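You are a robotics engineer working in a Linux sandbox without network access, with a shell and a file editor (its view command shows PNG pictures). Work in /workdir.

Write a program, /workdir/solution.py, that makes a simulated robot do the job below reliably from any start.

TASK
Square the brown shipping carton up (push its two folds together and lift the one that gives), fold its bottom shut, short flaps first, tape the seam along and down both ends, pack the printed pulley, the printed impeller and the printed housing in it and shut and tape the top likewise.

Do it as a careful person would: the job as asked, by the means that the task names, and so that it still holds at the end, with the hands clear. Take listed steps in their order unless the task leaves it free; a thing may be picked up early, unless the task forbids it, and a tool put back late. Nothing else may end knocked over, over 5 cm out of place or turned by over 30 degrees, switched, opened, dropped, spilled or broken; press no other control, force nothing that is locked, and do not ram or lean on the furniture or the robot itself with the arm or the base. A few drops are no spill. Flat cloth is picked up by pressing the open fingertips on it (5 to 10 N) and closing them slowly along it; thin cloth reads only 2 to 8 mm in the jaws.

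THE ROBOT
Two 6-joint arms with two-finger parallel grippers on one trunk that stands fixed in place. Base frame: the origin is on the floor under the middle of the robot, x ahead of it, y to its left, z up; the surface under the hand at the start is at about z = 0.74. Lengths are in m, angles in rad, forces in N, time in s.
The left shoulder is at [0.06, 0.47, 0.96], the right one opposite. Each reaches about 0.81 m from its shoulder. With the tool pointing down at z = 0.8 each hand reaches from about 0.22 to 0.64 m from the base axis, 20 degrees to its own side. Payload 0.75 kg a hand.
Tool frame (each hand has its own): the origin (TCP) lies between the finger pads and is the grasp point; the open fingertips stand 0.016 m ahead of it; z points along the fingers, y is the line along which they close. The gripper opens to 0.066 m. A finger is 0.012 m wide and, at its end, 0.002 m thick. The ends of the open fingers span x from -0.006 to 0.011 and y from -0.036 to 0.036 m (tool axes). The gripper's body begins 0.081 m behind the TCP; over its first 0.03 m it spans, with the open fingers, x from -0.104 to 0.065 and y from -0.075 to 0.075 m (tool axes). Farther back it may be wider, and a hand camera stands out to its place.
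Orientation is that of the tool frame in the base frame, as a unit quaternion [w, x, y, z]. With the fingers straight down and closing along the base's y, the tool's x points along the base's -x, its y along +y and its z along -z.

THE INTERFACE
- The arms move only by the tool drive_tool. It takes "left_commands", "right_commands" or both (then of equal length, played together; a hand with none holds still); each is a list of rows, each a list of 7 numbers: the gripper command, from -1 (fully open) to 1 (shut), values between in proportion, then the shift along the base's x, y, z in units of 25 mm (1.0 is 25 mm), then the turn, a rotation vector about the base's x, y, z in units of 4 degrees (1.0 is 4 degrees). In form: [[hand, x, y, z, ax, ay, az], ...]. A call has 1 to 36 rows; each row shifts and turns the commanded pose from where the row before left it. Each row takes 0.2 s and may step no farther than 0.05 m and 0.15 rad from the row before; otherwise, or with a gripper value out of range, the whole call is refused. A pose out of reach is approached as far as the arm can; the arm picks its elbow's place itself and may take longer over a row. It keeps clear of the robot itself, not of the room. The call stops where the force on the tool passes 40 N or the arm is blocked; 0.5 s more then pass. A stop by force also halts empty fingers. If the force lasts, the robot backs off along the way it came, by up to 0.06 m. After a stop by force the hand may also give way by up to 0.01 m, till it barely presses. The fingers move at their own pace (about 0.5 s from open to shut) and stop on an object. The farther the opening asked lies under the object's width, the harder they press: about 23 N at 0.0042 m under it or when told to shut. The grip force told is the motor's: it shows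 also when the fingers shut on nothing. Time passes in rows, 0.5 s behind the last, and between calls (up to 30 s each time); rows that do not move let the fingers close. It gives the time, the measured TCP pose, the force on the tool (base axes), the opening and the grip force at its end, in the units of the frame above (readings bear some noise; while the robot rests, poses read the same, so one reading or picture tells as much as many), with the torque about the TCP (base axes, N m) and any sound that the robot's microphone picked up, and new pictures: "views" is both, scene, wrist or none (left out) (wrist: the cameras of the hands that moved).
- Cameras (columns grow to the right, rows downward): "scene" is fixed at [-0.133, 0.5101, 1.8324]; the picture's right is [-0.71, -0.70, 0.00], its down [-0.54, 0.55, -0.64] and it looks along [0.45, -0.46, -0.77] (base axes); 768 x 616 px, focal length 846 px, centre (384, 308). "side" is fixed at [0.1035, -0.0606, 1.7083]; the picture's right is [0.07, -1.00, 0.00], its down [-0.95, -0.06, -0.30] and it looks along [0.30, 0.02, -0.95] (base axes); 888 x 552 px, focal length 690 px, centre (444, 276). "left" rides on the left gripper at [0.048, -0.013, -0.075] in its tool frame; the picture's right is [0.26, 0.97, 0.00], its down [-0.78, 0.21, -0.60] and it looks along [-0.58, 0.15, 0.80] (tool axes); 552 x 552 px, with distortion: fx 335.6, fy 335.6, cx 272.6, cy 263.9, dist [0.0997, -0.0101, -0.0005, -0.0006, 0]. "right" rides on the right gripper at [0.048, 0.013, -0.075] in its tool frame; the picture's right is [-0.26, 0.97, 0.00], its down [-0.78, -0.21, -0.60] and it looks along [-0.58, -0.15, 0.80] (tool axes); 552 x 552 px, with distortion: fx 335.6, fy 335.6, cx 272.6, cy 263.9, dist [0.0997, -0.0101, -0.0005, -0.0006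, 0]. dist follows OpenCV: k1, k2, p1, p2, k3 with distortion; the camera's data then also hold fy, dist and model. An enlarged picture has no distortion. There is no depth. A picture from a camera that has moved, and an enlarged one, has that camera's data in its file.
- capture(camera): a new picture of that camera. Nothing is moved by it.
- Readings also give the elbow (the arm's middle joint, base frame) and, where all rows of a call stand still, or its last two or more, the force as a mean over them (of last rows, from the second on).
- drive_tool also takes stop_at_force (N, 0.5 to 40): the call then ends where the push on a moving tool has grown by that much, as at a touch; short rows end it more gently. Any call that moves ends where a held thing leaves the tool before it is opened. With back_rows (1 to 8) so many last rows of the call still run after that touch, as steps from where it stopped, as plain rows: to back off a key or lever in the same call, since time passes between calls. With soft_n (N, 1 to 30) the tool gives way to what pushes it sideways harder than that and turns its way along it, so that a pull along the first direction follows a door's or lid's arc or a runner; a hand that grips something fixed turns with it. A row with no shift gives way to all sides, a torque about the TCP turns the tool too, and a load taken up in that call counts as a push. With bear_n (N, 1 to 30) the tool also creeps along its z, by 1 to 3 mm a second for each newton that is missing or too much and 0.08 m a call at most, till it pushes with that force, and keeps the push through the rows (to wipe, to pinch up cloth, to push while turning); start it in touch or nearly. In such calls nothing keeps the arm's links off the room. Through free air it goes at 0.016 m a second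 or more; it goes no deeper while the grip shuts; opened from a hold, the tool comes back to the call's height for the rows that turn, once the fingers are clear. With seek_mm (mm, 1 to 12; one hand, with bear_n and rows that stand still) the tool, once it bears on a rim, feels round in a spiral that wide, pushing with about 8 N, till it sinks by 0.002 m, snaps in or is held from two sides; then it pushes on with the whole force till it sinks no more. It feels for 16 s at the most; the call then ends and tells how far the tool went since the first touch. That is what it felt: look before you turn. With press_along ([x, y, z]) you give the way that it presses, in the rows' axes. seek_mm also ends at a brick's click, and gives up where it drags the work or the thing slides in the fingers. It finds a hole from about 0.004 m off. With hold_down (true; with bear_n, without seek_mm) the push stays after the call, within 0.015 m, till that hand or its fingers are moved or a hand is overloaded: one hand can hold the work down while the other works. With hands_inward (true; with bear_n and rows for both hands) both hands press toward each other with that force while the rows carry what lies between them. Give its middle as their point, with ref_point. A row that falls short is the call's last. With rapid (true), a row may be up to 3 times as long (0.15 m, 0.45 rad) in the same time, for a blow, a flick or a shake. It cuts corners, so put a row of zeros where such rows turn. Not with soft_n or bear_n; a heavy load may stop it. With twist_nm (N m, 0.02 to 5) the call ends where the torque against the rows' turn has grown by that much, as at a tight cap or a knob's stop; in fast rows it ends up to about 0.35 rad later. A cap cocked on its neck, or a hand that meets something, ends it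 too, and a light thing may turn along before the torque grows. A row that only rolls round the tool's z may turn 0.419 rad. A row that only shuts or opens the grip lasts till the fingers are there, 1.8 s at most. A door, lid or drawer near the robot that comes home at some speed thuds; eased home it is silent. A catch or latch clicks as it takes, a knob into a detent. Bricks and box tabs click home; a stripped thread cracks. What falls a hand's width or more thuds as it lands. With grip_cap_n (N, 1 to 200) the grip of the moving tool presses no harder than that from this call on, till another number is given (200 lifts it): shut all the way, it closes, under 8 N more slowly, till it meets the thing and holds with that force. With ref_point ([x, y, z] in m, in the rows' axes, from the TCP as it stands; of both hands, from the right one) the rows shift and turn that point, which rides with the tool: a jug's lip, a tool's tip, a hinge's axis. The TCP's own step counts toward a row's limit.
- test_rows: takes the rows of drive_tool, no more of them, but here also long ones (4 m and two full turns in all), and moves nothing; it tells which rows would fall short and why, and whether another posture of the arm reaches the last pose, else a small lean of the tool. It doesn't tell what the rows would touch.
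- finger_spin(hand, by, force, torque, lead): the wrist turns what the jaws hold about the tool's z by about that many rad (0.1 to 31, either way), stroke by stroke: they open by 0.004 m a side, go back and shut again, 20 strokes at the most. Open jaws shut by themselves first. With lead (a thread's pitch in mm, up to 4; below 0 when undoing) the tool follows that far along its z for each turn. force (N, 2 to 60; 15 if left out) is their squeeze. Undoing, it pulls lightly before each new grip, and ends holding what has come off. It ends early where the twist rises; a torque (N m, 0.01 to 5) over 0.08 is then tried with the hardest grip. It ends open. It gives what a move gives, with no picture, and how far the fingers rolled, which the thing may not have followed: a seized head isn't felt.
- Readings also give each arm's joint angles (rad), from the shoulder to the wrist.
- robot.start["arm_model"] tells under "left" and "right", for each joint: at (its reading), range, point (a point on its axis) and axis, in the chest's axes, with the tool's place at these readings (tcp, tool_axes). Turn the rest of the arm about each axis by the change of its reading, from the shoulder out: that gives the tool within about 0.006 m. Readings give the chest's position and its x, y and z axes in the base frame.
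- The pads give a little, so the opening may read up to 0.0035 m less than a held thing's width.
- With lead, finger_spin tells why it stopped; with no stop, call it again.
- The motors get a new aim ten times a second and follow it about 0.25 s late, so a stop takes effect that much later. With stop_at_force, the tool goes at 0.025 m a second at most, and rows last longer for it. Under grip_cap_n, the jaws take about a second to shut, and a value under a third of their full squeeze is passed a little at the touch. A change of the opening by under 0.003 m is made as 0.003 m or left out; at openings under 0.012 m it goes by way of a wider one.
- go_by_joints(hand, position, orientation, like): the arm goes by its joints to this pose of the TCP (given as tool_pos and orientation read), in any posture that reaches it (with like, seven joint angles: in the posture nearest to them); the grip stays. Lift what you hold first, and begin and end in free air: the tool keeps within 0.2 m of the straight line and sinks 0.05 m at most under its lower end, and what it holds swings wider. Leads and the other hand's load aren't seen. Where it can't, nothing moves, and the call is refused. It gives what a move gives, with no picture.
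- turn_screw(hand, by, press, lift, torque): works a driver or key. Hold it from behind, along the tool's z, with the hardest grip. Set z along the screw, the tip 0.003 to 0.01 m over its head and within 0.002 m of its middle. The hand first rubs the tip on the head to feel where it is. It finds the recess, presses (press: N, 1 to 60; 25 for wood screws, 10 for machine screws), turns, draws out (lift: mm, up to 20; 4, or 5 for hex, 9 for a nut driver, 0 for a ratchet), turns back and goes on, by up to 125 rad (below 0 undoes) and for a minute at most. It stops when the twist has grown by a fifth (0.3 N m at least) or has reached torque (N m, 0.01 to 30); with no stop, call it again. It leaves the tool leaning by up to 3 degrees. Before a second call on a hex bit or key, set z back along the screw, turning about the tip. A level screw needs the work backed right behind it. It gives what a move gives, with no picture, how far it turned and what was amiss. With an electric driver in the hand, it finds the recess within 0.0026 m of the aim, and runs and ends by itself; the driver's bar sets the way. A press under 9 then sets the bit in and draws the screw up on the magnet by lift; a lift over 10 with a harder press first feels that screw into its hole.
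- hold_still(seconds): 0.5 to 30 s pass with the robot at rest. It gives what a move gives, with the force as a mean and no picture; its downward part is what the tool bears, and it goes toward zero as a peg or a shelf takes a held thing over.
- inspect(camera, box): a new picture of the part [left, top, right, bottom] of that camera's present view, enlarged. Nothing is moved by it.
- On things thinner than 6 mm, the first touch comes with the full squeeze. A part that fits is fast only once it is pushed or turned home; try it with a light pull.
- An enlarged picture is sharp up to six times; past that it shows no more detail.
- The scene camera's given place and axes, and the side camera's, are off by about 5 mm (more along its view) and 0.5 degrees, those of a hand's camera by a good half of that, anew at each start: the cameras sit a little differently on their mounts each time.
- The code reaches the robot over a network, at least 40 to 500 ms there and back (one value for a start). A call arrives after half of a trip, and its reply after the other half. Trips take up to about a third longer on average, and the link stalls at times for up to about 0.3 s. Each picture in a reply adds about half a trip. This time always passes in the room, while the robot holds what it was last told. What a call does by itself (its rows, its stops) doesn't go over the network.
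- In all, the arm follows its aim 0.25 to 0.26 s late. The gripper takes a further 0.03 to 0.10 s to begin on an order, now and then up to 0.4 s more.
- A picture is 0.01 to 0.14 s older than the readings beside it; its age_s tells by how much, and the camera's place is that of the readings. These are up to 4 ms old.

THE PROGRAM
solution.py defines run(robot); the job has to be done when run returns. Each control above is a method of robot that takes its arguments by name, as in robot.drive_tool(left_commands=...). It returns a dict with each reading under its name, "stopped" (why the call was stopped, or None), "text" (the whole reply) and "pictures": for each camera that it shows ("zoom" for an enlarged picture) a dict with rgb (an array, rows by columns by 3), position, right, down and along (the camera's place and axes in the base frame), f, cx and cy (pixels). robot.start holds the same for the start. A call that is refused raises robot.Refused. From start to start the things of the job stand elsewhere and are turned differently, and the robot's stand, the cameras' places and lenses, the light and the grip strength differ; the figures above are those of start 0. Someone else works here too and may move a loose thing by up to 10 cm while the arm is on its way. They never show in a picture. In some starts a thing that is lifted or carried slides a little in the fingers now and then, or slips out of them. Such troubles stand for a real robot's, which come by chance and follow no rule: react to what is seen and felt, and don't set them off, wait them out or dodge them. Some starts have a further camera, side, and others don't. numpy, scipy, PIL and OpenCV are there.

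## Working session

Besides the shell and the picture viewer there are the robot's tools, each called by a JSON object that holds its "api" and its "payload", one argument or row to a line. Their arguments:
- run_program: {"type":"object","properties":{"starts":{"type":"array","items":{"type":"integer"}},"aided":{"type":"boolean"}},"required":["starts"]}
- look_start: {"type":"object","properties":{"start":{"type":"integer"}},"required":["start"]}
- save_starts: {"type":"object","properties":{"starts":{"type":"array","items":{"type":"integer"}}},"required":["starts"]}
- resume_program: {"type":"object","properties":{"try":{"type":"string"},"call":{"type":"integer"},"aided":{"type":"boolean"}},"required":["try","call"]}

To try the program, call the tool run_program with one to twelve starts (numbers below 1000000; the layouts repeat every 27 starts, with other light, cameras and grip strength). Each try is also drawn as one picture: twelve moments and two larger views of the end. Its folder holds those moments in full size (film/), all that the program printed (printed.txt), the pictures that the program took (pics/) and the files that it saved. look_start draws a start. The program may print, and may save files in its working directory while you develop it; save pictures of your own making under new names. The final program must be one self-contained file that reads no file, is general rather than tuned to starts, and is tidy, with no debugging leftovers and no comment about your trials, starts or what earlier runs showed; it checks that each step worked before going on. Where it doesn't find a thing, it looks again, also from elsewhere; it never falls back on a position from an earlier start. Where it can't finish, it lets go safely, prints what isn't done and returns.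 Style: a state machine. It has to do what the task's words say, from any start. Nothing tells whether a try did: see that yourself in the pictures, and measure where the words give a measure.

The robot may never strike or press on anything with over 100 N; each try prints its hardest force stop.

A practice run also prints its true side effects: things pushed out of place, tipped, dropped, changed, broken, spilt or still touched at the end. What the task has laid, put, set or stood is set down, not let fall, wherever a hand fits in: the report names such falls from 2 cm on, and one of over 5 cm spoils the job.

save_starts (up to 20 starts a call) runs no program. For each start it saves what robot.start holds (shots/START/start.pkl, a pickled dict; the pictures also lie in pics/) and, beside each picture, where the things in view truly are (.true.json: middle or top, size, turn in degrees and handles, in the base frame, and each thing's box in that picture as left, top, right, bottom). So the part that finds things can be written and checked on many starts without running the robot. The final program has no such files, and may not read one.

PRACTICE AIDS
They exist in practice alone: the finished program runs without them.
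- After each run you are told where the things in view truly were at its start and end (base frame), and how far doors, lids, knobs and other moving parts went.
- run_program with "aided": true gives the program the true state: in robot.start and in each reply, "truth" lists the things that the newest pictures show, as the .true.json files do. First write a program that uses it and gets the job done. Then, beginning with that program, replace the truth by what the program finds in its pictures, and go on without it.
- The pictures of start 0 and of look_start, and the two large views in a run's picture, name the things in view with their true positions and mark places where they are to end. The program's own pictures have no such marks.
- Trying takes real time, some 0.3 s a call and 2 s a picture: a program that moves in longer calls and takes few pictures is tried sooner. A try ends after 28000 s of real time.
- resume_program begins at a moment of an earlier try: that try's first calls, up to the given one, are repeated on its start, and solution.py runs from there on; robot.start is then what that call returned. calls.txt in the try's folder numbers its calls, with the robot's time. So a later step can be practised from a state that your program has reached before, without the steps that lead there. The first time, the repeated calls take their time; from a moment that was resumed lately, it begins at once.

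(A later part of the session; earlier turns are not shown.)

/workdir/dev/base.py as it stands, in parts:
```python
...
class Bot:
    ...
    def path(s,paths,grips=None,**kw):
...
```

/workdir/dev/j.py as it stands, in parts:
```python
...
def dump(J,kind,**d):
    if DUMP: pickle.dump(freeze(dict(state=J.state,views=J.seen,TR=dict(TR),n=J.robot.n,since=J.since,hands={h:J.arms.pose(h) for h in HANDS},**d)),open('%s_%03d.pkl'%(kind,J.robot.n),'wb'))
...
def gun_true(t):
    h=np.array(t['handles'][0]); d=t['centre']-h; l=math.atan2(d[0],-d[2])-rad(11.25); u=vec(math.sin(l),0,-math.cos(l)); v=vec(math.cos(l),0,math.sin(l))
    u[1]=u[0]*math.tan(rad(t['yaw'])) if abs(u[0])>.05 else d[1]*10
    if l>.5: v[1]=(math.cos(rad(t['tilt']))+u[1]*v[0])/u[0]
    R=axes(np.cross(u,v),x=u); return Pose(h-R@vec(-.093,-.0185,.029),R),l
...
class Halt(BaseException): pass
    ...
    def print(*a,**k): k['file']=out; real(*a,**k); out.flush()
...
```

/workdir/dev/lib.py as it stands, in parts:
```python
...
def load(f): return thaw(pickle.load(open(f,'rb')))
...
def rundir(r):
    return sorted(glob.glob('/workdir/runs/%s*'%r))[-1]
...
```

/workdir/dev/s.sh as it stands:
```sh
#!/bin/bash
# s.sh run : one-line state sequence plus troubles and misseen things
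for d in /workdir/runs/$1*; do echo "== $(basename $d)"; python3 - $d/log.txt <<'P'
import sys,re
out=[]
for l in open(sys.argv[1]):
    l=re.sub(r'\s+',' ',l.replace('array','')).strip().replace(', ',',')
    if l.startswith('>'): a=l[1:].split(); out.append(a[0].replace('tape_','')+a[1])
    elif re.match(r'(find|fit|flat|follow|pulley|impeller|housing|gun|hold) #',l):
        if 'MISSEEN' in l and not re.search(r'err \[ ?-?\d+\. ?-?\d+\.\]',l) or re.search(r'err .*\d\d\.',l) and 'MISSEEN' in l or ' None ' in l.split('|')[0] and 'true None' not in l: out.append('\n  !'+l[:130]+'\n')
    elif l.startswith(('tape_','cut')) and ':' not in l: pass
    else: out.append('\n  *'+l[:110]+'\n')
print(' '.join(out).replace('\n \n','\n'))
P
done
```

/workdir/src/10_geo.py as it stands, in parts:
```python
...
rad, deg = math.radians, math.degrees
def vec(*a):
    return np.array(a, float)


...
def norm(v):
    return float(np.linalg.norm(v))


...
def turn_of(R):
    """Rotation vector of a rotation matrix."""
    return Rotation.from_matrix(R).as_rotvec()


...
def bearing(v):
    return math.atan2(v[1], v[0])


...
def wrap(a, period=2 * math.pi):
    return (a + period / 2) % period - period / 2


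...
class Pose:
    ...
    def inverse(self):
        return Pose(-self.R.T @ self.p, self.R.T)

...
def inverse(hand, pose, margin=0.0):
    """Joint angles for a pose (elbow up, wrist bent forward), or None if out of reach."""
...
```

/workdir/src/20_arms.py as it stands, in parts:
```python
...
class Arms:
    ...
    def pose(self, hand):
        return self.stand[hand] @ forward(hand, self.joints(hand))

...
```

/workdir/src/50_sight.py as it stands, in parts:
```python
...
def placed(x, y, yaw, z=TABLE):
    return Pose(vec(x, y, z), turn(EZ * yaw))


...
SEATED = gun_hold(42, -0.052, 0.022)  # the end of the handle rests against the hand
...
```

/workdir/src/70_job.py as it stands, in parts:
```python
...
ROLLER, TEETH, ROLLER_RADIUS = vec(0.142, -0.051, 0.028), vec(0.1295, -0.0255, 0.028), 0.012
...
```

{"api": "run_program", "payload": {
  "starts": [162,164,166,167,170,172],
  "aided": true
}}

```text
start 162: the program ran to its end; ended at 1680 s after 976 calls; force stops 3, the hardest at 49 N; side effects: none; picture: runs/069_start162/film.png
truly, at the start (base frame, m): brown shipping carton middle [0.401, -0.113, 0.742], turned -81.0 degrees; printed pulley middle [0.512, 0.267, 0.755], turned -21.0 degrees; brown shipping carton inside top [0.357, -0.119, 0.818], turned -81.0 degrees; printed impeller middle [0.464, 0.101, 0.754], turned -113.0 degrees; printed housing middle [0.661, 0.212, 0.757], turned -10.0 degrees; brown shipping carton back wall middle [0.424, -0.261, 0.751], turned to 178.0 degrees (shut 90.0, open 0.0); brown shipping carton left wall middle [0.395, -0.078, 0.748], turned to 2.0 degrees (shut 90.0, open 0.0); brown shipping carton front bottom flap middle [0.313, -0.126, 0.742], turned to 0.0 degrees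 (shut 90.0, open 0.0); brown shipping carton back bottom flap middle [0.336, -0.274, 0.751], turned to 0.0 degrees (shut 90.0, open 0.0); brown shipping carton left bottom flap middle [0.312, -0.091, 0.748], turned to 0.0 degrees (shut 90.0, open 0.0); brown shipping carton front top flap middle [0.489, -0.099, 0.742], turned to 0.0 degrees (shut 90.0, open 0.0); brown shipping carton back top flap middle [0.511, -0.247, 0.751], turned to 0.0 degrees (shut 90.0, open 0.0); brown shipping carton left top flap middle [0.479, -0.065, 0.748], turned to 0.0 degrees (shut 90.0, open 0.0); blue tape gun middle [0.425, -0.452, 0.769], turned 11.0 degrees; leaflet middle [0.733, -0.091, 0.873], turned -84.0 degrees; red scrap tray middle [0.54, 0.43, 0.754], turned -90.0 degrees
truly, at the end (base frame, m): brown shipping carton middle [0.395, 0.057, 0.793], turned 2.0 degrees; brown shipping carton back top flap middle [0.405, -0.059, 0.844], turned to 88.8 degrees (shut 90.0, open 0.0); brown shipping carton front top flap middle [0.396, 0.018, 0.843], turned to 90.2 degrees (shut 90.0, open 0.0); brown shipping carton right top flap middle [0.474, -0.02, 0.838], turned to 91.5 degrees (shut 90.0, open 0.0); brown shipping carton left top flap middle [0.327, -0.021, 0.839], turned to 89.9 degrees (shut 90.0, open 0.0); brown shipping carton back wall middle [0.406, -0.097, 0.792], turned to 92.6 degrees (shut 90.0, open 0.0); brown shipping carton right wall middle [0.512, -0.017, 0.793], turned to 87.4 degrees (shut 90.0, open 0.0); brown shipping carton left wall middle [0.288, -0.024, 0.793], turned to 87.4 degrees (shut 90.0, open 0.0); brown shipping carton front bottom flap middle [0.396, 0.019, 0.742], turned to 89.8 degrees (shut 90.0, open 0.0); leaflet middle [0.733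, -0.091, 0.873], turned -84.0 degrees; blue tape gun middle [0.436, -0.453, 0.769], turned 11.0 degrees; red scrap tray middle [0.54, 0.43, 0.754], turned -90.0 degrees
truly, parts that move: brown shipping carton back wall turns from 90 (shut) to 0 (open) degrees: 178 at the start, 45 to 178 on the way, 92.6 at the end; brown shipping carton left wall turns from 90 (shut) to 0 (open) degrees: 2 at the start, 2 to 135 on the way, 87.4 at the end; brown shipping carton front bottom flap turns from 90 (shut) to 0 (open) degrees: 0 at the start, 0 to 90.4 on the way, 89.8 at the end; brown shipping carton back bottom flap turns from 90 (shut) to 0 (open) degrees: 0 at the start, 0 to 90.4 on the way, 89.8 at the end; brown shipping carton left bottom flap turns from 90 (shut) to 0 (open) degrees: 0 at the start, 0 to 167.3 on the way, 89.7 at the end; brown shipping carton front top flap turns from 90 (shut) to 0 (open) degrees: 0 at the start, -90.8 to 90.4 on the way, 90.2 at the end; brown shipping carton back top flap turns from 90 (shut) to 0 (open) degrees: 0 at the start, -93.5 to 90.4 on the way, 88.8 at the end; brown shipping carton left top flap turns from 90 (shut) to 0 (open) degrees: 0 at the start, -0.3 to 165 on the way, 89.9 at the end
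END choose #976 t=1680 troubles 5

start 164: the program ran to its end; ended at 984 s after 741 calls; force stops 0; side effects: none; picture: runs/069_start164/film.png
truly, at the start (base frame, m): brown shipping carton middle [0.371, -0.084, 0.742], turned -113.0 degrees; printed pulley middle [0.502, 0.217, 0.755], turned 21.0 degrees; brown shipping carton inside top [0.33, -0.067, 0.818], turned -113.0 degrees; printed impeller middle [0.377, 0.141, 0.754], turned -66.0 degrees; printed housing middle [0.481, 0.116, 0.757], turned 53.0 degrees; brown shipping carton front top flap middle [0.453, -0.119, 0.742], turned to 0.0 degrees (shut 90.0, open 0.0); brown shipping carton back wall middle [0.313, -0.222, 0.751], turned to 178.0 degrees (shut 90.0, open 0.0); brown shipping carton back top flap middle [0.395, -0.257, 0.751], turned to 0.0 degrees (shut 90.0, open 0.0); brown shipping carton left wall middle [0.385, -0.052, 0.748], turned to 2.0 degrees (shut 90.0, open 0.0); brown shipping carton left top flap middle [0.463, -0.085, 0.748], turned to 0.0 degrees (shut 90.0, open 0.0); brown shipping carton front bottom flap middle [0.29, -0.05, 0.742], turned to 0.0 degrees (shut 90.0, open 0.0); brown shipping carton back bottom flap middle [0.231, -0.188, 0.751], turned to 0.0 degrees (shut 90.0, open 0.0); brown shipping carton left bottom flap middle [0.307, -0.019, 0.748], turned to 0.0 degrees (shut 90.0, open 0.0); leaflet middle [0.711, -0.085, 0.873], turned -90.0 degrees; blue tape gun middle [0.449, -0.468, 0.769], turned -3.0 degrees; red scrap tray middle [0.49, 0.38, 0.754], turned -90.0 degrees
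truly, at the end (base frame, m): brown shipping carton middle [0.382, 0.032, 0.793], turned 0.0 degrees; thumb nut middle [0.424, 0.587, 0.834], turned -90.0 degrees; extruder cover middle [0.44, 0.63, 0.831], turned -90.0 degrees; idler lever middle [0.422, 0.628, 0.811], turned -90.0 degrees; blue tape gun middle [0.456, -0.475, 0.769], turned -12.0 degrees; red scrap tray middle [0.49, 0.38, 0.754], turned -90.0 degrees
truly, parts that move: brown shipping carton front top flap turns from 90 (shut) to 0 (open) degrees: 0 at the start, -91.3 to 90.3 on the way, 90.3 at the end; brown shipping carton back wall turns from 90 (shut) to 0 (open) degrees: 178 at the start, 45 to 178 on the way, 92.5 at the end; brown shipping carton back top flap turns from 90 (shut) to 0 (open) degrees: 0 at the start, -91.6 to 90.3 on the way, 90.1 at the end; brown shipping carton left wall turns from 90 (shut) to 0 (open) degrees: 2 at the start, 2 to 135 on the way, 87.5 at the end; brown shipping carton left top flap turns from 90 (shut) to 0 (open) degrees: 0 at the start, -0.2 to 170.1 on the way, 90 at the end; brown shipping carton front bottom flap turns from 90 (shut) to 0 (open) degrees: 0 at the start, -0.2 to 90.4 on the way, 90 at the end; brown shipping carton back bottom flap turns from 90 (shut) to 0 (open) degrees: 0 at the start, 0 to 90.3 on the way, 90 at the end; brown shipping carton left bottom flap turns from 90 (shut) to 0 (open) degrees: 0 at the start, 0 to 170.7 on the way, 89.7 at the end
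END finish #741 t=984 troubles 0

start 166: the program ran to its end; ended at 1019 s after 679 calls; force stops 0; side effects: none; picture: runs/069_start166/film.png
truly, at the start (base frame, m): brown shipping carton middle [0.382, -0.111, 0.742], turned -118.0 degrees; printed pulley middle [0.311, 0.222, 0.755], turned -98.0 degrees; brown shipping carton inside top [0.342, -0.091, 0.818], turned -118.0 degrees; printed impeller middle [0.63, 0.123, 0.754], turned -161.0 degrees; printed housing middle [0.314, 0.147, 0.757], turned -171.0 degrees; brown shipping carton left wall middle [0.398, -0.08, 0.748], turned to 2.0 degrees (shut 90.0, open 0.0); brown shipping carton back wall middle [0.312, -0.244, 0.751], turned to 178.0 degrees (shut 90.0, open 0.0); brown shipping carton front top flap middle [0.46, -0.153, 0.742], turned to 0.0 degrees (shut 90.0, open 0.0); brown shipping carton left top flap middle [0.473, -0.12, 0.748], turned to 0.0 degrees (shut 90.0, open 0.0); brown shipping carton back top flap middle [0.391, -0.285, 0.751], turned to 0.0 degrees (shut 90.0, open 0.0); brown shipping carton front bottom flap middle [0.303, -0.07, 0.742], turned to 0.0 degrees (shut 90.0, open 0.0); brown shipping carton left bottom flap middle [0.323, -0.041, 0.748], turned to 0.0 degrees (shut 90.0, open 0.0); brown shipping carton right wall middle [0.296, -0.275, 0.744], turned to 2.0 degrees (shut 90.0, open 0.0); brown shipping carton back bottom flap middle [0.233, -0.203, 0.751], turned to 0.0 degrees (shut 90.0, open 0.0); brown shipping carton right top flap middle [0.371, -0.315, 0.744], turned to -0.0 degrees (shut 90.0, open 0.0); brown shipping carton right bottom flap middle [0.22, -0.236, 0.744], turned to -0.0 degrees (shut 90.0, open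 0.0)
truly, at the end (base frame, m): brown shipping carton middle [0.383, 0.03, 0.793], turned 0.0 degrees; thumb nut middle [0.424, 0.587, 0.834], turned -90.0 degrees; extruder cover middle [0.44, 0.63, 0.831], turned -90.0 degrees; idler lever middle [0.422, 0.628, 0.811], turned -90.0 degrees; worn drive gear middle [0.44, 0.63, 0.808], turned 90.0 degrees; blue tape gun middle [0.444, -0.456, 0.769], turned 17.0 degrees; red scrap tray middle [0.49, 0.38, 0.754], turned -90.0 degrees
truly, parts that move: brown shipping carton left wall turns from 90 (shut) to 0 (open) degrees: 2 at the start, 2 to 135 on the way, 87.4 at the end; brown shipping carton back wall turns from 90 (shut) to 0 (open) degrees: 178 at the start, 45 to 178 on the way, 92.6 at the end; brown shipping carton front top flap turns from 90 (shut) to 0 (open) degrees: 0 at the start, -92.1 to 90.4 on the way, 90.3 at the end; brown shipping carton left top flap turns from 90 (shut) to 0 (open) degrees: 0 at the start, -0.6 to 169.4 on the way, 90.1 at the end; brown shipping carton back top flap turns from 90 (shut) to 0 (open) degrees: 0 at the start, -92.2 to 90.3 on the way, 90.1 at the end; brown shipping carton front bottom flap turns from 90 (shut) to 0 (open) degrees: 0 at the start, 0 to 90.4 on the way, 90 at the end; brown shipping carton left bottom flap turns from 90 (shut) to 0 (open) degrees: 0 at the start, 0 to 171.8 on the way, 89.8 at the end; brown shipping carton right wall turns from 90 (shut) to 0 (open) degrees: 2 at the start, 2 to 90.7 on the way, 87.4 at the end
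END finish #679 t=1018 troubles 0

start 167: the program ran to its end; ended at 889 s after 757 calls; force stops 0; side effects: none; picture: runs/069_start167/film.png
truly, at the start (base frame, m): brown shipping carton middle [0.326, -0.105, 0.742], turned -92.0 degrees; printed pulley middle [0.591, 0.166, 0.755], turned 69.0 degrees; brown shipping carton inside top [0.282, -0.104, 0.818], turned -92.0 degrees; printed impeller middle [0.383, 0.114, 0.754], turned 49.0 degrees; printed housing middle [0.497, 0.113, 0.757], turned -180.0 degrees; brown shipping carton back wall middle [0.322, -0.255, 0.751], turned to 178.0 degrees (shut 90.0, open 0.0); brown shipping carton left wall middle [0.327, -0.07, 0.748], turned to 2.0 degrees (shut 90.0, open 0.0); brown shipping carton front bottom flap middle [0.238, -0.102, 0.742], turned to 0.0 degrees (shut 90.0, open 0.0); brown shipping carton left bottom flap middle [0.242, -0.067, 0.748], turned to 0.0 degrees (shut 90.0, open 0.0); brown shipping carton back bottom flap middle [0.233, -0.252, 0.751], turned to 0.0 degrees (shut 90.0, open 0.0); brown shipping carton front top flap middle [0.415, -0.107, 0.742], turned to 0.0 degrees (shut 90.0, open 0.0); brown shipping carton left top flap middle [0.412, -0.072, 0.748], turned to 0.0 degrees (shut 90.0, open 0.0); brown shipping carton back top flap middle [0.411, -0.257, 0.751], turned to 0.0 degrees (shut 90.0, open 0.0); red scrap tray middle [0.49, 0.38, 0.754], turned -90.0 degrees; blue tape gun middle [0.416, -0.472, 0.769], turned 23.0 degrees
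truly, at the end (base frame, m): brown shipping carton middle [0.377, 0.033, 0.793], turned 0.0 degrees; thumb nut middle [0.424, 0.587, 0.834], turned -90.0 degrees; extruder cover middle [0.44, 0.63, 0.831], turned -90.0 degrees; blue tape gun middle [0.427, -0.47, 0.769], turned 21.0 degrees; red scrap tray middle [0.49, 0.38, 0.754], turned -90.0 degrees
truly, parts that move: brown shipping carton back wall turns from 90 (shut) to 0 (open) degrees: 178 at the start, 45 to 178 on the way, 92.6 at the end; brown shipping carton left wall turns from 90 (shut) to 0 (open) degrees: 2 at the start, 2 to 135 on the way, 87.4 at the end; brown shipping carton front bottom flap turns from 90 (shut) to 0 (open) degrees: 0 at the start, 0 to 90.4 on the way, 89.9 at the end; brown shipping carton left bottom flap turns from 90 (shut) to 0 (open) degrees: 0 at the start, 0 to 172 on the way, 89.8 at the end; brown shipping carton back bottom flap turns from 90 (shut) to 0 (open) degrees: 0 at the start, -0.5 to 90.3 on the way, 90.1 at the end; brown shipping carton front top flap turns from 90 (shut) to 0 (open) degrees: 0 at the start, -93.5 to 90.4 on the way, 90.3 at the end; brown shipping carton left top flap turns from 90 (shut) to 0 (open) degrees: 0 at the start, 0 to 168.9 on the way, 90 at the end; brown shipping carton back top flap turns from 90 (shut) to 0 (open) degrees: 0 at the start, -90.9 to 90.3 on the way, 89.9 at the end
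END finish #757 t=889 troubles 0

start 170: the program ran to its end; ended at 885 s after 675 calls; force stops 0; side effects: none; picture: runs/069_start170/film.png
truly, at the start (base frame, m): brown shipping carton middle [0.37, -0.192, 0.742], turned -77.0 degrees; printed pulley middle [0.347, 0.063, 0.755], turned 49.0 degrees; brown shipping carton inside top [0.327, -0.202, 0.818], turned -77.0 degrees; printed impeller middle [0.438, 0.003, 0.754], turned -7.0 degrees; printed housing middle [0.486, 0.107, 0.757], turned -153.0 degrees; brown shipping carton back wall middle [0.403, -0.338, 0.751], turned to 178.0 degrees (shut 90.0, open 0.0); brown shipping carton back top flap middle [0.49, -0.319, 0.751], turned to 0.0 degrees (shut 90.0, open 0.0); brown shipping carton back bottom flap middle [0.316, -0.358, 0.751], turned to 0.0 degrees (shut 90.0, open 0.0); brown shipping carton front top flap middle [0.457, -0.173, 0.742], turned to 0.0 degrees (shut 90.0, open 0.0); brown shipping carton left wall middle [0.362, -0.158, 0.748], turned to 2.0 degrees (shut 90.0, open 0.0); brown shipping carton left top flap middle [0.445, -0.139, 0.748], turned to 0.0 degrees (shut 90.0, open 0.0); brown shipping carton front bottom flap middle [0.283, -0.212, 0.742], turned to 0.0 degrees (shut 90.0, open 0.0); brown shipping carton left bottom flap middle [0.28, -0.176, 0.748], turned to 0.0 degrees (shut 90.0, open 0.0); leaflet middle [0.735, -0.188, 0.873], turned -82.0 degrees; blue tape gun middle [0.542, -0.578, 0.769], turned -3.0 degrees; red scrap tray middle [0.49, 0.28, 0.754], turned -90.0 degrees
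truly, at the end (base frame, m): brown shipping carton middle [0.38, 0.033, 0.793], turned 2.0 degrees; extruder cover middle [0.44, 0.53, 0.831], turned -90.0 degrees
truly, parts that move: brown shipping carton back wall turns from 90 (shut) to 0 (open) degrees: 178 at the start, 45 to 178 on the way, 92.6 at the end; brown shipping carton back top flap turns from 90 (shut) to 0 (open) degrees: 0 at the start, -92.1 to 90.3 on the way, 90.1 at the end; brown shipping carton back bottom flap turns from 90 (shut) to 0 (open) degrees: 0 at the start, 0 to 90.3 on the way, 89.9 at the end; brown shipping carton front top flap turns from 90 (shut) to 0 (open) degrees: 0 at the start, -91.1 to 90.3 on the way, 90.3 at the end; brown shipping carton left wall turns from 90 (shut) to 0 (open) degrees: 2 at the start, 2 to 135 on the way, 87.4 at the end; brown shipping carton left top flap turns from 90 (shut) to 0 (open) degrees: 0 at the start, 0 to 169.5 on the way, 90 at the end; brown shipping carton front bottom flap turns from 90 (shut) to 0 (open) degrees: 0 at the start, 0 to 90.4 on the way, 90 at the end; brown shipping carton left bottom flap turns from 90 (shut) to 0 (open) degrees: 0 at the start, 0 to 171.6 on the way, 89.7 at the end
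END finish #675 t=885 troubles 0

start 172: the program ran to its end; ended at 805 s after 475 calls; force stops 0; side effects: none; picture: runs/069_start172/film.png
truly, at the start (base frame, m): brown shipping carton middle [0.38, -0.083, 0.742], turned -96.0 degrees; printed pulley middle [0.309, 0.114, 0.755], turned -43.0 degrees; brown shipping carton inside top [0.335, -0.079, 0.818], turned -96.0 degrees; printed impeller middle [0.441, 0.109, 0.754], turned -164.0 degrees; printed housing middle [0.547, 0.18, 0.757], turned 124.0 degrees; brown shipping carton back wall middle [0.364, -0.232, 0.751], turned to 178.0 degrees (shut 90.0, open 0.0); brown shipping carton back top flap middle [0.452, -0.242, 0.751], turned to 0.0 degrees (shut 90.0, open 0.0); brown shipping carton right wall middle [0.36, -0.268, 0.744], turned to 2.0 degrees (shut 90.0, open 0.0); brown shipping carton back bottom flap middle [0.275, -0.223, 0.751], turned to 0.0 degrees (shut 90.0, open 0.0); brown shipping carton right top flap middle [0.444, -0.276, 0.744], turned to -0.0 degrees (shut 90.0, open 0.0); brown shipping carton right bottom flap middle [0.276, -0.258, 0.744], turned to -0.0 degrees (shut 90.0, open 0.0); brown shipping carton left wall middle [0.383, -0.049, 0.748], turned to 2.0 degrees (shut 90.0, open 0.0); brown shipping carton front top flap middle [0.468, -0.093, 0.742], turned to 0.0 degrees (shut 90.0, open 0.0); brown shipping carton front bottom flap middle [0.291, -0.074, 0.742], turned to 0.0 degrees (shut 90.0, open 0.0); brown shipping carton left top flap middle [0.468, -0.058, 0.748], turned to 0.0 degrees (shut 90.0, open 0.0); brown shipping carton left bottom flap middle [0.299, -0.039, 0.748], turned to 0.0 degrees (shut 90.0, open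 0.0)
truly, at the end (base frame, m): brown shipping carton middle [0.357, 0.037, 0.866], turned 179.0 degrees; printed pulley middle [0.423, 0.369, 0.755], turned -28.0 degrees; brown shipping carton inside top [0.356, -0.04, 0.911], turned 179.0 degrees; printed impeller middle [0.318, 0.444, 0.754], turned -104.0 degrees; printed housing middle [0.345, 0.344, 0.757], turned 105.0 degrees; brown shipping carton back bottom flap middle [0.349, -0.086, 0.94], turned to 53.3 degrees (shut 90.0, open 0.0); brown shipping carton front bottom flap middle [0.357, 0.007, 0.94], turned to 53.3 degrees (shut 90.0, open 0.0); brown shipping carton right bottom flap middle [0.279, -0.04, 0.912], turned to 91.1 degrees (shut 90.0, open 0.0); brown shipping carton left bottom flap middle [0.426, -0.039, 0.913], turned to 90.2 degrees (shut 90.0, open 0.0); brown shipping carton right wall middle [0.241, -0.038, 0.866], turned to 87.4 degrees (shut 90.0, open 0.0); brown shipping carton back wall middle [0.349, -0.116, 0.866], turned to 92.6 degrees (shut 90.0, open 0.0); brown shipping carton left wall middle [0.465, -0.041, 0.866], turned to 87.4 degrees (shut 90.0, open 0.0); brown shipping carton right top flap middle [0.242, -0.038, 0.782], turned to 1.0 degrees (shut 90.0, open 0.0); blue tape gun middle [0.513, -0.515, 0.769], turned 0.0 degrees; brown shipping carton front top flap middle [0.357, 0.036, 0.778], turned to 1.2 degrees (shut 90.0, open 0.0); brown shipping carton back top flap middle [0.349, -0.116, 0.778], turned to 0.8 degrees (shut 90.0, open 0.0)
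truly, parts that move: brown shipping carton back wall turns from 90 (shut) to 0 (open) degrees: 178 at the start, 45.2 to 178 on the way, 92.6 at the end; brown shipping carton back top flap turns from 90 (shut) to 0 (open) degrees: 0 at the start, -1.6 to 2.8 on the way, 0.8 at the end; brown shipping carton right wall turns from 90 (shut) to 0 (open) degrees: 2 at the start, 2 to 134.8 on the way, 87.4 at the end; brown shipping carton back bottom flap turns from 90 (shut) to 0 (open) degrees: 0 at the start, 0 to 90.4 on the way, 53.3 at the end; brown shipping carton right top flap turns from 90 (shut) to 0 (open) degrees: -0 at the start, -0 to 2.1 on the way, 1 at the end; brown shipping carton right bottom flap turns from 90 (shut) to 0 (open) degrees: -0 at the start, -0.2 to 172 on the way, 91.1 at the end; brown shipping carton left wall turns from 90 (shut) to 0 (open) degrees: 2 at the start, 2 to 134.8 on the way, 87.4 at the end; brown shipping carton front top flap turns from 90 (shut) to 0 (open) degrees: 0 at the start, -0.7 to 2.6 on the way, 1.2 at the end
END choose #475 t=804 troubles 5
```

```bash
cd /workdir; dev/s.sh 069
```

```text
== 069_start162
calibrate#0 survey#11 clear#36 lay#98 square_up#114 roll#145 fold_short#164 turn#182 fold_long#196 take_gun#218 far_wall#238 seam#259 
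  *tape_seam: the tape does not take on the seam
 return_gun#307 fold_long#322 
  *fold_long: stopped in row 1 (right hand): the force on the tool passed its limit at 40 N (the readings are fro
 fold_long#343 take_gun#365 far_wall#383 seam#404 near_wall#448 cut#476 return_gun#486 roll#501 spread#520 pack#535 pack#562 pack#590 turn#619 fold_short#633 turn#651 fold_long#665 take_gun#687 far_wall#707 seam#728 near_wall#773 
  *tape_near_wall: the tape does not take on the end wall
 return_gun#924 fold_long#939 
  *fold_long: stopped in row 1 (right hand): the force on the tool passed its limit at 49 N (the readings are fro
 fold_long#960 
  *fold_long: stopped in row 1 (right hand): the force on the tool passed its limit at 49 N (the readings are fro
  *HALT
  *END #976 t=1680 cpu=90 mem=487

== 069_start164
calibrate#0 survey#11 clear#36 lay#101 square_up#117 roll#148 fold_short#167 turn#185 fold_long#199 take_gun#221 far_wall#240 seam#261 near_wall#306 cut#390 return_gun#400 roll#415 spread#434 pack#451 pack#478 pack#506 turn#534 fold_short#548 turn#566 fold_long#580 take_gun#601 far_wall#621 seam#642 near_wall#687 cut#715 return_gun#725 finish#740 
  *The carton is packed and taped shut.
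  *END #741 t=984 cpu=80 mem=487

== 069_start166
calibrate#0 survey#11 clear#36 lay#98 square_up#114 roll#145 fold_short#164 turn#182 fold_long#196 take_gun#218 far_wall#236 seam#257 near_wall#301 cut#329 return_gun#338 roll#353 spread#372 pack#388 pack#418 pack#444 turn#473 fold_short#487 turn#505 fold_long#519 take_gun#541 far_wall#559 seam#580 near_wall#625 cut#653 return_gun#663 finish#678 
  *The carton is packed and taped shut.
  *END #679 t=1018 cpu=80 mem=487

== 069_start167
calibrate#0 survey#11 clear#36 lay#93 square_up#108 roll#139 fold_short#158 turn#176 fold_long#190 take_gun#211 far_wall#229 seam#250 near_wall#294 cut#322 return_gun#331 roll#346 spread#365 pack#381 pack#411 pack#440 turn#468 fold_short#482 turn#500 fold_long#514 take_gun#536 far_wall#554 seam#575 near_wall#620 cut#733 return_gun#741 finish#756 
  *The carton is packed and taped shut.
  *END #757 t=889 cpu=76 mem=488

== 069_start170
calibrate#0 survey#11 clear#36 lay#97 square_up#113 roll#144 fold_short#163 turn#180 fold_long#194 take_gun#216 far_wall#233 seam#254 near_wall#299 cut#327 return_gun#337 roll#352 spread#371 pack#387 pack#416 pack#442 turn#469 fold_short#483 turn#501 fold_long#515 take_gun#537 far_wall#555 seam#576 near_wall#621 cut#649 return_gun#659 finish#674 
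  *The carton is packed and taped shut.
  *END #675 t=885 cpu=78 mem=490

== 069_start172
calibrate#0 survey#11 clear#36 lay#99 square_up#115 roll#147 fold_short#166 turn#183 fold_long#197 take_gun#219 
  *take_gun: right hand out of reach,approached as far as the arm can
 fold_long#247 take_gun#269 
  *take_gun: right hand out of reach,approached as far as the arm can
 roll#296 fold_long#315 take_gun#337 
  *take_gun: right hand out of reach,approached as far as the arm can
 fold_long#364 take_gun#386 
  *take_gun: right hand out of reach,approached as far as the arm can
 roll#413 fold_long#432 take_gun#453 
  *take_gun: right hand out of reach,approached as far as the arm can
  *HALT
  *END #475 t=804 cpu=68 mem=487
```

```bash
cd /workdir; for s in 162 164 167; do echo == $s; grep -h -E "^ +(tape_|cut)|^tape_" runs/069_start$s/log.txt | sed 's/^ *tape_//; s/_wall//' | cut -c1-200; done; grep -E "gun|hold" runs/069_start172/log.txt | head -8 | cut -c1-200
```

```text
== 162
far -37(123,-8,-44)r .r . -14(123,-13,-16) . .r free(137,-16,1)
seam 98(98,-14,11) . .r 72(70,-8,12)r . . 33(35,-18,12) . . -7(-7,-16,12) . .S
seam: the tape does not take on the seam
far -46(-47,-16,12) . . -85(-85,-16,12) . free(132,3,-38)
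far -37(122,0,-45)r .r . -14(123,0,-14)r . .r free(135,-6,1)
seam 98(96,-3,11)r .r . 72(69,0,12)r . .r 33(30,-5,12)r .r . -7(-10,-5,12)r .r . -46(-47,-5,12)r .r .r -85(-89,-4,12) .r free(-96,-6,12)
near -20(-130,1,-16)r . . -2(-123,-4,3) free(-141,-8,-17)
near -16(-129,-7,-18)r .r . -36(-128,-9,-40) free(-150,-13,-57)
       cut . . .S
far -37(124,-4,-43)r .r . -14(125,-4,-16)r . .r free(141,-10,5)
seam 98(95,-11,10) . .r 72(73,-6,10) .r .r 33(33,-10,11) .r .r -7(-8,-9,11)r . .r -46(-47,-11,11) .r . -85(-86,-11,11) . free(-94,-11,10)
near -20(-126,-10,-19)rS
near -14(-127,-12,-18) . .r free(-143,-18,-17)
near -16(-127,-17,-21) . . -36(-127,-20,-40) free(-149,-18,-54)
near -20(-126,-21,-22) . . 0(-113,-20,7) free(-145,-25,-16)
near -16(-128,-29,-18) . . -40(-128,-27,-45) free(-152,-27,-59)
near -20(-128,-21,-23) . . 0(-112,-23,10) free(-146,-23,-14)
near -16(-129,-27,-17) . . -40(-128,-29,-43) free(-153,-22,-61)
near -20(-127,-49,-20) . . 2(-114,-52,9) free(-151,-51,-18)
near -16(-127,-55,-15) . . -37(-126,-56,-36) . free(-157,-53,-62)
near -20(-128,-29,-17) . . 2(-106,-36,16) free(-154,-27,-16)
near -16(-127,-37,-9) . . -37(-128,-41,-30) . free(-159,-32,-61)
near: the tape does not take on the end wall
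== 164
far -37(122,-4,-42)r .r . -14(123,-4,-15)r . .r free(134,-10,2)
seam 98(97,-6,11) .r . 72(66,-6,11)r . .r 33(30,-11,12) .r . -7(-10,-10,11)r .r . -46(-50,-11,12)r .r . -85(-87,-12,11)r .r free(-98,-11,11)
near -20(-128,-4,-13)r . . -2(-125,-14,0) free(-153,-12,-27)
near -16(-127,-14,-20) . . -36(-127,-17,-43) free(-156,-10,-59)
near -20(-127,-17,-24) . . 0(-128,-14,-7) free(-152,-14,-23)
near -16(-129,-18,-22) . . -40(-127,-17,-46) free(-153,-10,-62)
near -20(-127,-8,-25)r .r . 0(-122,-7,3)r free(-148,-8,-20)
near -16(-127,-7,-16)r .r . -40(-128,-8,-45)r free(-154,-6,-64)
       cut . .r .S
far -37(123,1,-41)r .r . -14(125,2,-16)r . .r free(136,-4,3)
seam 98(97,-2,11) . .r 72(66,2,11) .r .r 33(30,0,11) .r .r -7(-9,0,11)r . .r -46(-51,0,11)r .r . -85(-89,-1,11)r .r free(-95,-1,11)
near -20(-128,2,-19)r . . -2(-123,0,1) free(-148,0,-19)
near -16(-129,-5,-23)r .r . -36(-128,-8,-42) free(-152,4,-55)
       cut . . .S
== 167
far -37(122,4,-46)r .r . -14(124,-1,-20)r . . free(132,2,1)
seam 98(95,1,11)r .r . 72(69,2,12)r . .r 33(32,-4,12)r .r . -7(-8,-5,12)r .r . -46(-48,-5,12)r .r .r -85(-90,-3,12) .r free(-95,-4,12)
near -20(-129,6,-22)r . . -2(-130,-2,-12) free(-149,-2,-25)
near -16(-130,-3,-28)r . . -36(-130,-1,-48)r free(-152,-1,-63)
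       cut . .S
far -37(124,-2,-46)r .r . -14(124,-1,-21)r . .r free(136,-5,-3)
seam 98(98,-3,10)r . .r 72(70,-2,10) .r .r 33(35,-6,11) .r .r -7(-7,-5,11)r . .r -46(-46,-6,11)r . .r -85(-85,-8,11)r .r free(-95,-8,11)
near -20(-127,-8,-27)r . . -2(-127,-11,-10)r free(-147,-11,-23)
near -16(-128,-15,-29) .r . -36(-127,-15,-45) free(-150,-11,-59)
near -20(-128,-15,-33) . .r 0(-126,-14,-9) free(-151,-13,-25)
near -16(-126,-15,-26) .r . -40(-126,-17,-50) free(-153,-12,-65)
near -20(-128,-15,-32) . . 0(-126,-18,-9) free(-152,-14,-25)
near -16(-127,-16,-28) . . -40(-128,-16,-50) free(-152,-12,-65)
near -20(-127,-10,-32) .r . 2(-128,-6,-8) free(-153,-3,-23)
near -16(-127,-7,-26)r . . -37(-126,-6,-46)r . free(-152,-2,-69)
       cut .rS
    gun #31 (array([ 519., -515.]), 0.0) | true ([0.513, -0.515, 0.769], 0.0, 0)
>take_gun #219 t=384
    gun #223 (array([ 519., -515.]), 0.0) | true False
take_gun: right hand out of reach, approached as far as the arm can
>take_gun #269 t=463
    gun #273 (array([ 518., -515.]), 0.0) | true False
take_gun: right hand out of reach, approached as far as the arm can
>take_gun #337 t=577
```

```bash
cd /workdir; export OMP_NUM_THREADS=1; cat > dev/w.py <<'E'
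exec(open('/workdir/dev/lib.py').read())
exec('def gun_true'+open('/workdir/dev/j.py').read().split('def gun_true')[1].split('def roller_true')[0])
def wdumps(run):
    for f in sorted(glob.glob(rundir(run)+'/w_*.pkl')):
        D=load(f); D['g'],D['lean']=gun_true(D['gun']); T=D['true']; D['S']=placed(*T.pose.p[:2],wrap(T.yaw,math.pi),T.pose.p[2]+.053); yield D
if __name__=='__main__':
  for run in sys.argv[1:]:
    print(run); last=None
    for D in wdumps(run):
        p=D['point']; free=abs(p[3])+abs(p[4])<2
        if D['state']==last and not free and D['n']%3: continue
        last=D['state']; tool=D['hands']['right']; H=D['g'].inverse()@tool; S=D['S']; model=tool@SEATED.inverse()@ROLLER; true=D['g']@ROLLER
        tw=turn_of(SEATED.R.T@H.R)
        print(D['n'],D['state'][5:8],'F' if free else ' ','rot',np.degrees(tw).round(0).astype(int),'tcp',(H.p*1e3).round().astype(int),'roller true-model',((true-model)*1e3).round().astype(int),'seam model-true',((S.inverse()@(D['seam']@vec(p[0],0,0)))*1e3)[1].round().astype(int),'lat',round((S.inverse()@true)[1]*1e3),'g%.1f'%(D['gap']*1e3))
E
python dev/w.py 069_start167 | tail -28
```

```text
571 far F rot [ 0  0 -1] tcp [-57 -13  19] roller true-model [-6 -2 -6] seam model-true 0 lat -5 g21.6
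575 far F rot [-1  0 -1] tcp [-56 -13  19] roller true-model [-4 -2 -6] seam model-true 0 lat -3 g21.6
579 sea F rot [ 0  0 -1] tcp [-55 -13  19] roller true-model [-7 -1 -5] seam model-true -1 lat -1 g21.6
582 sea   rot [ 0  0 -1] tcp [-56 -12  19] roller true-model [-7  0 -6] seam model-true 0 lat -3 g21.6
603 sea   rot [ 0  0 -1] tcp [-56 -12  19] roller true-model [-7 -2 -5] seam model-true -4 lat -5 g21.6
617 sea F rot [ 0  0 -1] tcp [-57 -13  18] roller true-model [-8 -3 -6] seam model-true -5 lat -8 g21.6
620 sea F rot [1 0 1] tcp [-56 -14  17] roller true-model [-2 -5 -5] seam model-true -5 lat -11 g21.6
623 nea F rot [1 0 0] tcp [-56 -15  17] roller true-model [ 1 -7 -6] seam model-true 2 lat -3 g21.6
634 nea F rot [ 4 -2 -8] tcp [-56 -16  17] roller true-model [-19 -10 -24] seam model-true 2 lat -11 g23.2
637 nea F rot [ 4 -3 -8] tcp [-55 -16  17] roller true-model [-20 -11 -24] seam model-true 1 lat -14 g23.2
645 nea   rot [ 4 -3 -8] tcp [-54 -16  16] roller true-model [-19 -16 -24] seam model-true 2 lat -15 g23.2
648 nea F rot [ 3 -3 -8] tcp [-56 -16  16] roller true-model [-20 -13 -24] seam model-true 2 lat -11 g23.2
651 nea F rot [ 4 -3 -8] tcp [-55 -16  17] roller true-model [-21 -12 -23] seam model-true 2 lat -9 g23.2
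654 nea   rot [ 4 -2 -8] tcp [-56 -15  17] roller true-model [-18 -14 -26] seam model-true 2 lat -15 g23.2
662 nea F rot [ 4 -3 -8] tcp [-56 -16  17] roller true-model [-21 -12 -25] seam model-true 2 lat -13 g23.2
665 nea F rot [ 4 -3 -8] tcp [-56 -16  17] roller true-model [-20 -11 -25] seam model-true 1 lat -12 g23.2
676 nea F rot [ 4 -3 -9] tcp [-55 -16  17] roller true-model [-22 -12 -25] seam model-true 1 lat -12 g23.2
679 nea F rot [ 4 -3 -9] tcp [-55 -15  17] roller true-model [-22 -12 -25] seam model-true 1 lat -11 g23.2
687 nea   rot [  3  -3 -11] tcp [-56 -16  16] roller true-model [-19 -17 -27] seam model-true 2 lat -18 g23.6
690 nea F rot [  3  -3 -10] tcp [-56 -15  17] roller true-model [-22 -13 -26] seam model-true 2 lat -14 g23.4
693 nea F rot [  2  -3 -10] tcp [-55 -16  17] roller true-model [-23 -12 -25] seam model-true 2 lat -14 g23.4
696 nea   rot [  3  -3 -10] tcp [-55 -16  17] roller true-model [-20 -15 -27] seam model-true 2 lat -16 g23.6
704 nea F rot [  2  -4 -10] tcp [-56 -16  17] roller true-model [-22 -13 -25] seam model-true 2 lat -12 g23.4
707 nea F rot [  3  -4 -10] tcp [-56 -16  16] roller true-model [-22 -15 -26] seam model-true 12 lat -3 g23.4
718 nea F rot [  3  -4 -10] tcp [-56 -15  16] roller true-model [-22 -14 -26] seam model-true 12 lat -3 g23.6
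721 nea F rot [  3  -3 -10] tcp [-56 -16  17] roller true-model [-21 -12 -25] seam model-true 12 lat -3 g23.4
729 nea   rot [  2  -4 -11] tcp [-55 -16  17] roller true-model [-18 -17 -26] seam model-true 12 lat -6 g23.6
733 nea F rot [  2  -4 -10] tcp [-56 -16  17] roller true-model [-21 -14 -25] seam model-true 12 lat -2 g23.4
```

```bash
cd /workdir; export OMP_NUM_THREADS=1; cat > /tmp/w2.py <<'E'
exec(open('/workdir/dev/w.py').read().rsplit('if __name__',1)[0])
rows=[]
for s in(162,164,166,167,170):
    k=0; last=None
    for D in wdumps('069_start%d'%s):
        p=D['point']; st=D['state']
        if st=='take_gun': k+=1
        tool=D['hands']['right']; H=D['g'].inverse()@tool; S=D['S']; model=tool@SEATED.inverse()@ROLLER; true=D['g']@ROLLER
        if st=='tape_far_wall' and last!=st: k+=1
        last=st
        rows.append(dict(s=s,k=k,n=D['n'],st=st,p=p,free=abs(p[3])+abs(p[4])<2,rot=np.degrees(turn_of(SEATED.R.T@H.R)),tcp=H.p*1e3,d=(true-model)*1e3,dg=(tool@SEATED.inverse()).R.T@(true-model)*1e3,seam=(S.inverse()@(D['seam']@vec(p[0],0,0)))*1e3-vec(p[0]*1e3,0,0),lat=(S.inverse()@true)[1]*1e3,gap=D['gap']*1e3,arm=(D['seam'].inverse()@model)[1]*1e3,yaw=deg(wrap(bearing(D['seam'].R[:,0])-bearing(S.R[:,0])))))
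pickle.dump(rows,open('/tmp/rows.pkl','wb'))
print('phase: [gap twist dip | true-model y, seam y, arm y = lat]')
for (s,k),g in itertools.groupby(rows,lambda r:(r['s'],r['k'])):
    g=list(g); print(s,k,'yawerr %.1f'%g[0]['yaw'])
    sel=[('far0',[r for r in g if r['st']=='tape_far_wall'][:1]),('farL',[r for r in g if r['st']=='tape_far_wall' and not r['free']]),('seam0',[r for r in g if r['st']=='tape_seam' and not r['free']][:2]),('seam1',[r for r in g if r['st']=='tape_seam' and not r['free']][-2:]),('near0',[r for r in g if r['st']=='tape_near_wall'][:1]),('nearL',[r for r in g if r['st']=='tape_near_wall' and not r['free']][:4]),('nearF',[r for r in g if r['st']=='tape_near_wall' and r['free']][2:5:2])]
    print('  ',*['%s[%.1f %d %d|%d %d %d=%d]'%(n,*np.round(np.mean([[r['gap']*10,r['rot'][2],r['rot'][1],r['d'][1],r['seam'][1],r['arm'],r['lat']] for r in rs],0))/vec(10,1,1,1,1,1,1)) for n,rs in sel if rs])
E
python /tmp/w2.py
```

```text
phase: [gap twist dip | true-model y, seam y, arm y = lat]
162 1 yawerr -0.2
   far0[21.8 -1 -1|-4 -5 2=-8] farL[22.8 7 -2|-11 -5 5=-11] seam0[21.8 -1 -1|-6 -5 0=-11] seam1[21.8 -1 -1|-8 -8 0=-16]
162 2 yawerr -0.2
   far0[21.8 -1 1|6 -5 2=3] farL[23.0 7 1|1 -5 4=0] seam0[21.7 -1 1|4 -5 -1=-2] seam1[21.7 -1 0|1 -6 0=-5] near0[21.7 1 0|0 1 0=2] nearL[23.0 -5 -1|-6 1 0=-5] nearF[21.9 -2 -2|-6 1 0=-5]
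162 3 yawerr 0.7
   far0[21.8 -1 0|1 -2 2=1] farL[22.8 7 0|-5 -2 5=-4] seam0[21.8 -1 -1|-3 -3 -2=-9] seam1[21.8 -1 -1|-5 -5 -1=-11] near0[21.8 0 -1|-8 0 3=-4] nearL[23.1 -8 -3|-15 1 -1=-15] nearF[22.7 -8 -4|-15 1 -1=-15]
164 1 yawerr 0.1
   far0[21.8 -1 1|-3 0 1=-2] farL[23.0 7 0|-9 0 5=-4] seam0[21.8 -1 0|-5 0 -1=-6] seam1[21.8 -1 0|-7 -4 0=-11] near0[21.8 0 -1|-8 3 1=-4] nearL[23.5 -9 -3|-14 3 -1=-12] nearF[23.4 -10 -3|-12 3 -3=-12]
164 2 yawerr 0.6
   far0[21.8 -1 2|1 2 2=5] farL[22.9 7 1|-4 2 4=1] seam0[21.8 -1 1|0 1 -1=0] seam1[21.8 -1 1|0 -1 0=0] near0[21.8 -1 2|1 6 1=8] nearL[23.0 -6 0|-7 6 -1=-2] nearF[22.7 -5 0|-3 6 0=2]
166 1 yawerr 0.8
   far0[21.7 -1 2|2 2 3=7] farL[23.1 7 1|-3 2 5=4] seam0[21.7 -1 2|1 1 0=3] seam1[21.7 -1 1|1 -2 0=-2] near0[21.7 -1 1|2 3 3=9] nearL[23.9 -10 0|-5 4 -1=-1] nearF[24.1 -9 0|-1 4 -2=1]
166 2 yawerr 1.2
   far0[21.7 -2 2|2 3 4=9] farL[22.7 7 1|-4 3 5=4] seam0[21.7 -2 1|0 3 0=4] seam1[21.7 -2 1|0 -1 0=0] near0[21.7 -1 0|-4 5 2=4] nearL[24.1 -11 -1|-9 6 0=-3] nearF[24.1 -11 -1|-5 5 -5=-5]
167 1 yawerr 0.0
   far0[21.6 -1 2|5 -3 3=5] farL[22.8 7 1|0 -3 5=2] seam0[21.6 -1 1|3 -2 0=1] seam1[21.6 -1 1|2 -6 0=-4] near0[21.6 0 1|1 1 3=5] nearL[23.4 -7 1|-1 1 0=0] nearF[23.2 -6 2|2 1 -2=2]
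167 2 yawerr 1.0
   far0[21.6 -1 1|-1 0 2=0] farL[22.8 7 0|-5 -1 5=-1] seam0[21.6 -1 0|-1 -1 -1=-3] seam1[21.6 -1 0|-3 -4 0=-7] near0[21.6 0 0|-7 2 2=-3] nearL[23.4 -8 -2|-14 2 -1=-12] nearF[23.2 -8 -3|-12 2 -2=-12]
170 1 yawerr -0.2
   far0[21.9 -1 2|5 -1 1=5] farL[22.8 7 2|-1 -1 5=2] seam0[21.6 -1 2|3 -1 0=2] seam1[21.6 -1 1|2 -3 0=-2] near0[21.6 0 1|-1 4 2=5] nearL[23.3 -6 0|-5 4 0=-1] nearF[21.9 -2 0|-2 4 -3=0]
170 2 yawerr 0.7
   far0[21.6 -2 1|1 0 3=4] farL[22.8 7 1|-2 -1 4=0] seam0[21.6 -1 1|1 -2 -1=-1] seam1[21.6 -1 1|-1 -4 0=-5] near0[21.6 -1 0|-4 2 3=2] nearL[23.6 -6 0|-8 4 -1=-4] nearF[23.7 -7 0|-4 4 -2=-3]
```

```bash
cd /workdir; export OMP_NUM_THREADS=1; cat > dev/moved.py <<'E'
"""moved.py run... : true places of parts and gun over time"""
import pickle,glob,sys,os,numpy as np
for g in sys.argv[1:]:
  for d in sorted(glob.glob('/workdir/runs/%s*'%g)):
    fs=sorted([f for f in glob.glob(d+'/*_[0-9]*.pkl') if os.path.basename(f).split('_')[0] in('ppulley','pimpeller','phousing','gun','cfind','cflat')],key=lambda f:int(f.rsplit('_',1)[1][:-4])); last={}; out={}
    for f in fs:
        D=pickle.load(open(f,'rb'))
        for k in('pulley','impeller','housing','blue tape gun','carton'):
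            t=D['TR'].get(k)
            if t is None or k=='carton' and D['n']>100 or k[0]=='b' and t['tilt']>20: continue
            c=np.array(t['centre'])[:2]
            if k in last and np.linalg.norm(c-last[k])>.012: out.setdefault(k[:3],[]).append('#%d%s:%d'%(t['call'],D['state'][:2],np.linalg.norm(c-last[k])*1e3))
            last[k]=c
    print(d[-12:],*['%s %s'%(k,' '.join(v)) for k,v in out.items()],sep=' | ')
E
python dev/moved.py 064 067 069
```

```text
064_start114 | imp #56cl:326 | pul #76cl:346 | hou #144cl:326 #167cl:334
064_start117 | hou #53cl:258 #458pa:315 #477ch:75 #509ch:65 | pul #73cl:195 #402pa:329 #509ch:113 | imp #118cl:332 #429pa:344 #477ch:105 #509ch:60
064_start121 | imp #56cl:186 #399pa:231 #448ch:109 #480ch:97 #504ch:26 #518ch:26 | hou #76cl:329 #429pa:394 #448ch:84 #480ch:20 #504ch:25 #518ch:24 | pul #96cl:357 #369pa:333 #480ch:94 #504ch:28 #518ch:26
064_start125 | imp #56cl:135 #416pa:238 #464ch:109 #496ch:91 #521ch:26 #535ch:24 | hou #73cl:288 #445pa:348 #464ch:88 #496ch:14 #521ch:26 #535ch:22 | pul #90cl:326 #385pa:401 #496ch:70 #521ch:27 #535ch:24
064_start130 | imp #54cl:261 | pul #147cl:435
064_start132 | imp #56cl:214 #490pa:232 | hou #73cl:305 | pul #93cl:293 #116cl:328 #459pa:387 | blu #396re:12
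067_start136 | imp #75cl:122 | hou #93cl:190 | pul #113cl:303
067_start138 | imp #55cl:268 #406pa:231 #453ch:109 #485ch:95 | hou #74cl:272 #434pa:316 #453ch:88 | pul #94cl:397 #377pa:390 #485ch:72
067_start141 | imp #53cl:325 | pul #73cl:363 | hou #93cl:324 #118cl:331 | blu #370re:18
067_start142 | imp #56cl:199 | pul #76cl:369 | hou #96cl:462
067_start157 | imp #54cl:261 #454pa:229 #500ch:112 #532ch:38 | pul #74cl:436 #425pa:336 #532ch:109 | hou #93cl:227 #118cl:370 #481pa:396 #500ch:87 #532ch:85 | blu #364re:12
067_start159 | imp #76cl:214 | hou #95cl:306 | pul #116cl:292 #141cl:330 #426pa:387
069_start162 | pul #56cl:183 #557pa:301 #665ch:116 | hou #76cl:276 #614pa:319 #633ch:83 #665ch:71 | imp #93cl:355 #585pa:318 #633ch:111 #665ch:61
069_start164 | pul #56cl:197 #473pa:302 #580ch:108 | imp #76cl:246 #501pa:282 #548ch:107 #580ch:57 | hou #96cl:344 #529pa:397 #548ch:78 #580ch:67 | blu #410re:12
069_start166 | pul #55cl:122 #413pa:302 #519ch:108 | hou #73cl:227 #468pa:364 #487ch:86 #519ch:65 | imp #93cl:429 #439pa:323 #487ch:114 #519ch:59 | blu #348re:13
069_start167 | pul #54cl:306 #406pa:305 #514ch:114 | imp #71cl:312 #435pa:317 #482ch:110 #514ch:56 | hou #88cl:345 #463pa:355 #482ch:83 #514ch:62
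069_start170 | hou #54cl:274 #464pa:309 #483ch:84 #515ch:74 | pul #72cl:334 #411pa:359 #515ch:119 | imp #92cl:389 #437pa:269 #483ch:107 #515ch:55
069_start172 | hou #54cl:260 | pul #74cl:279 | imp #94cl:356
```

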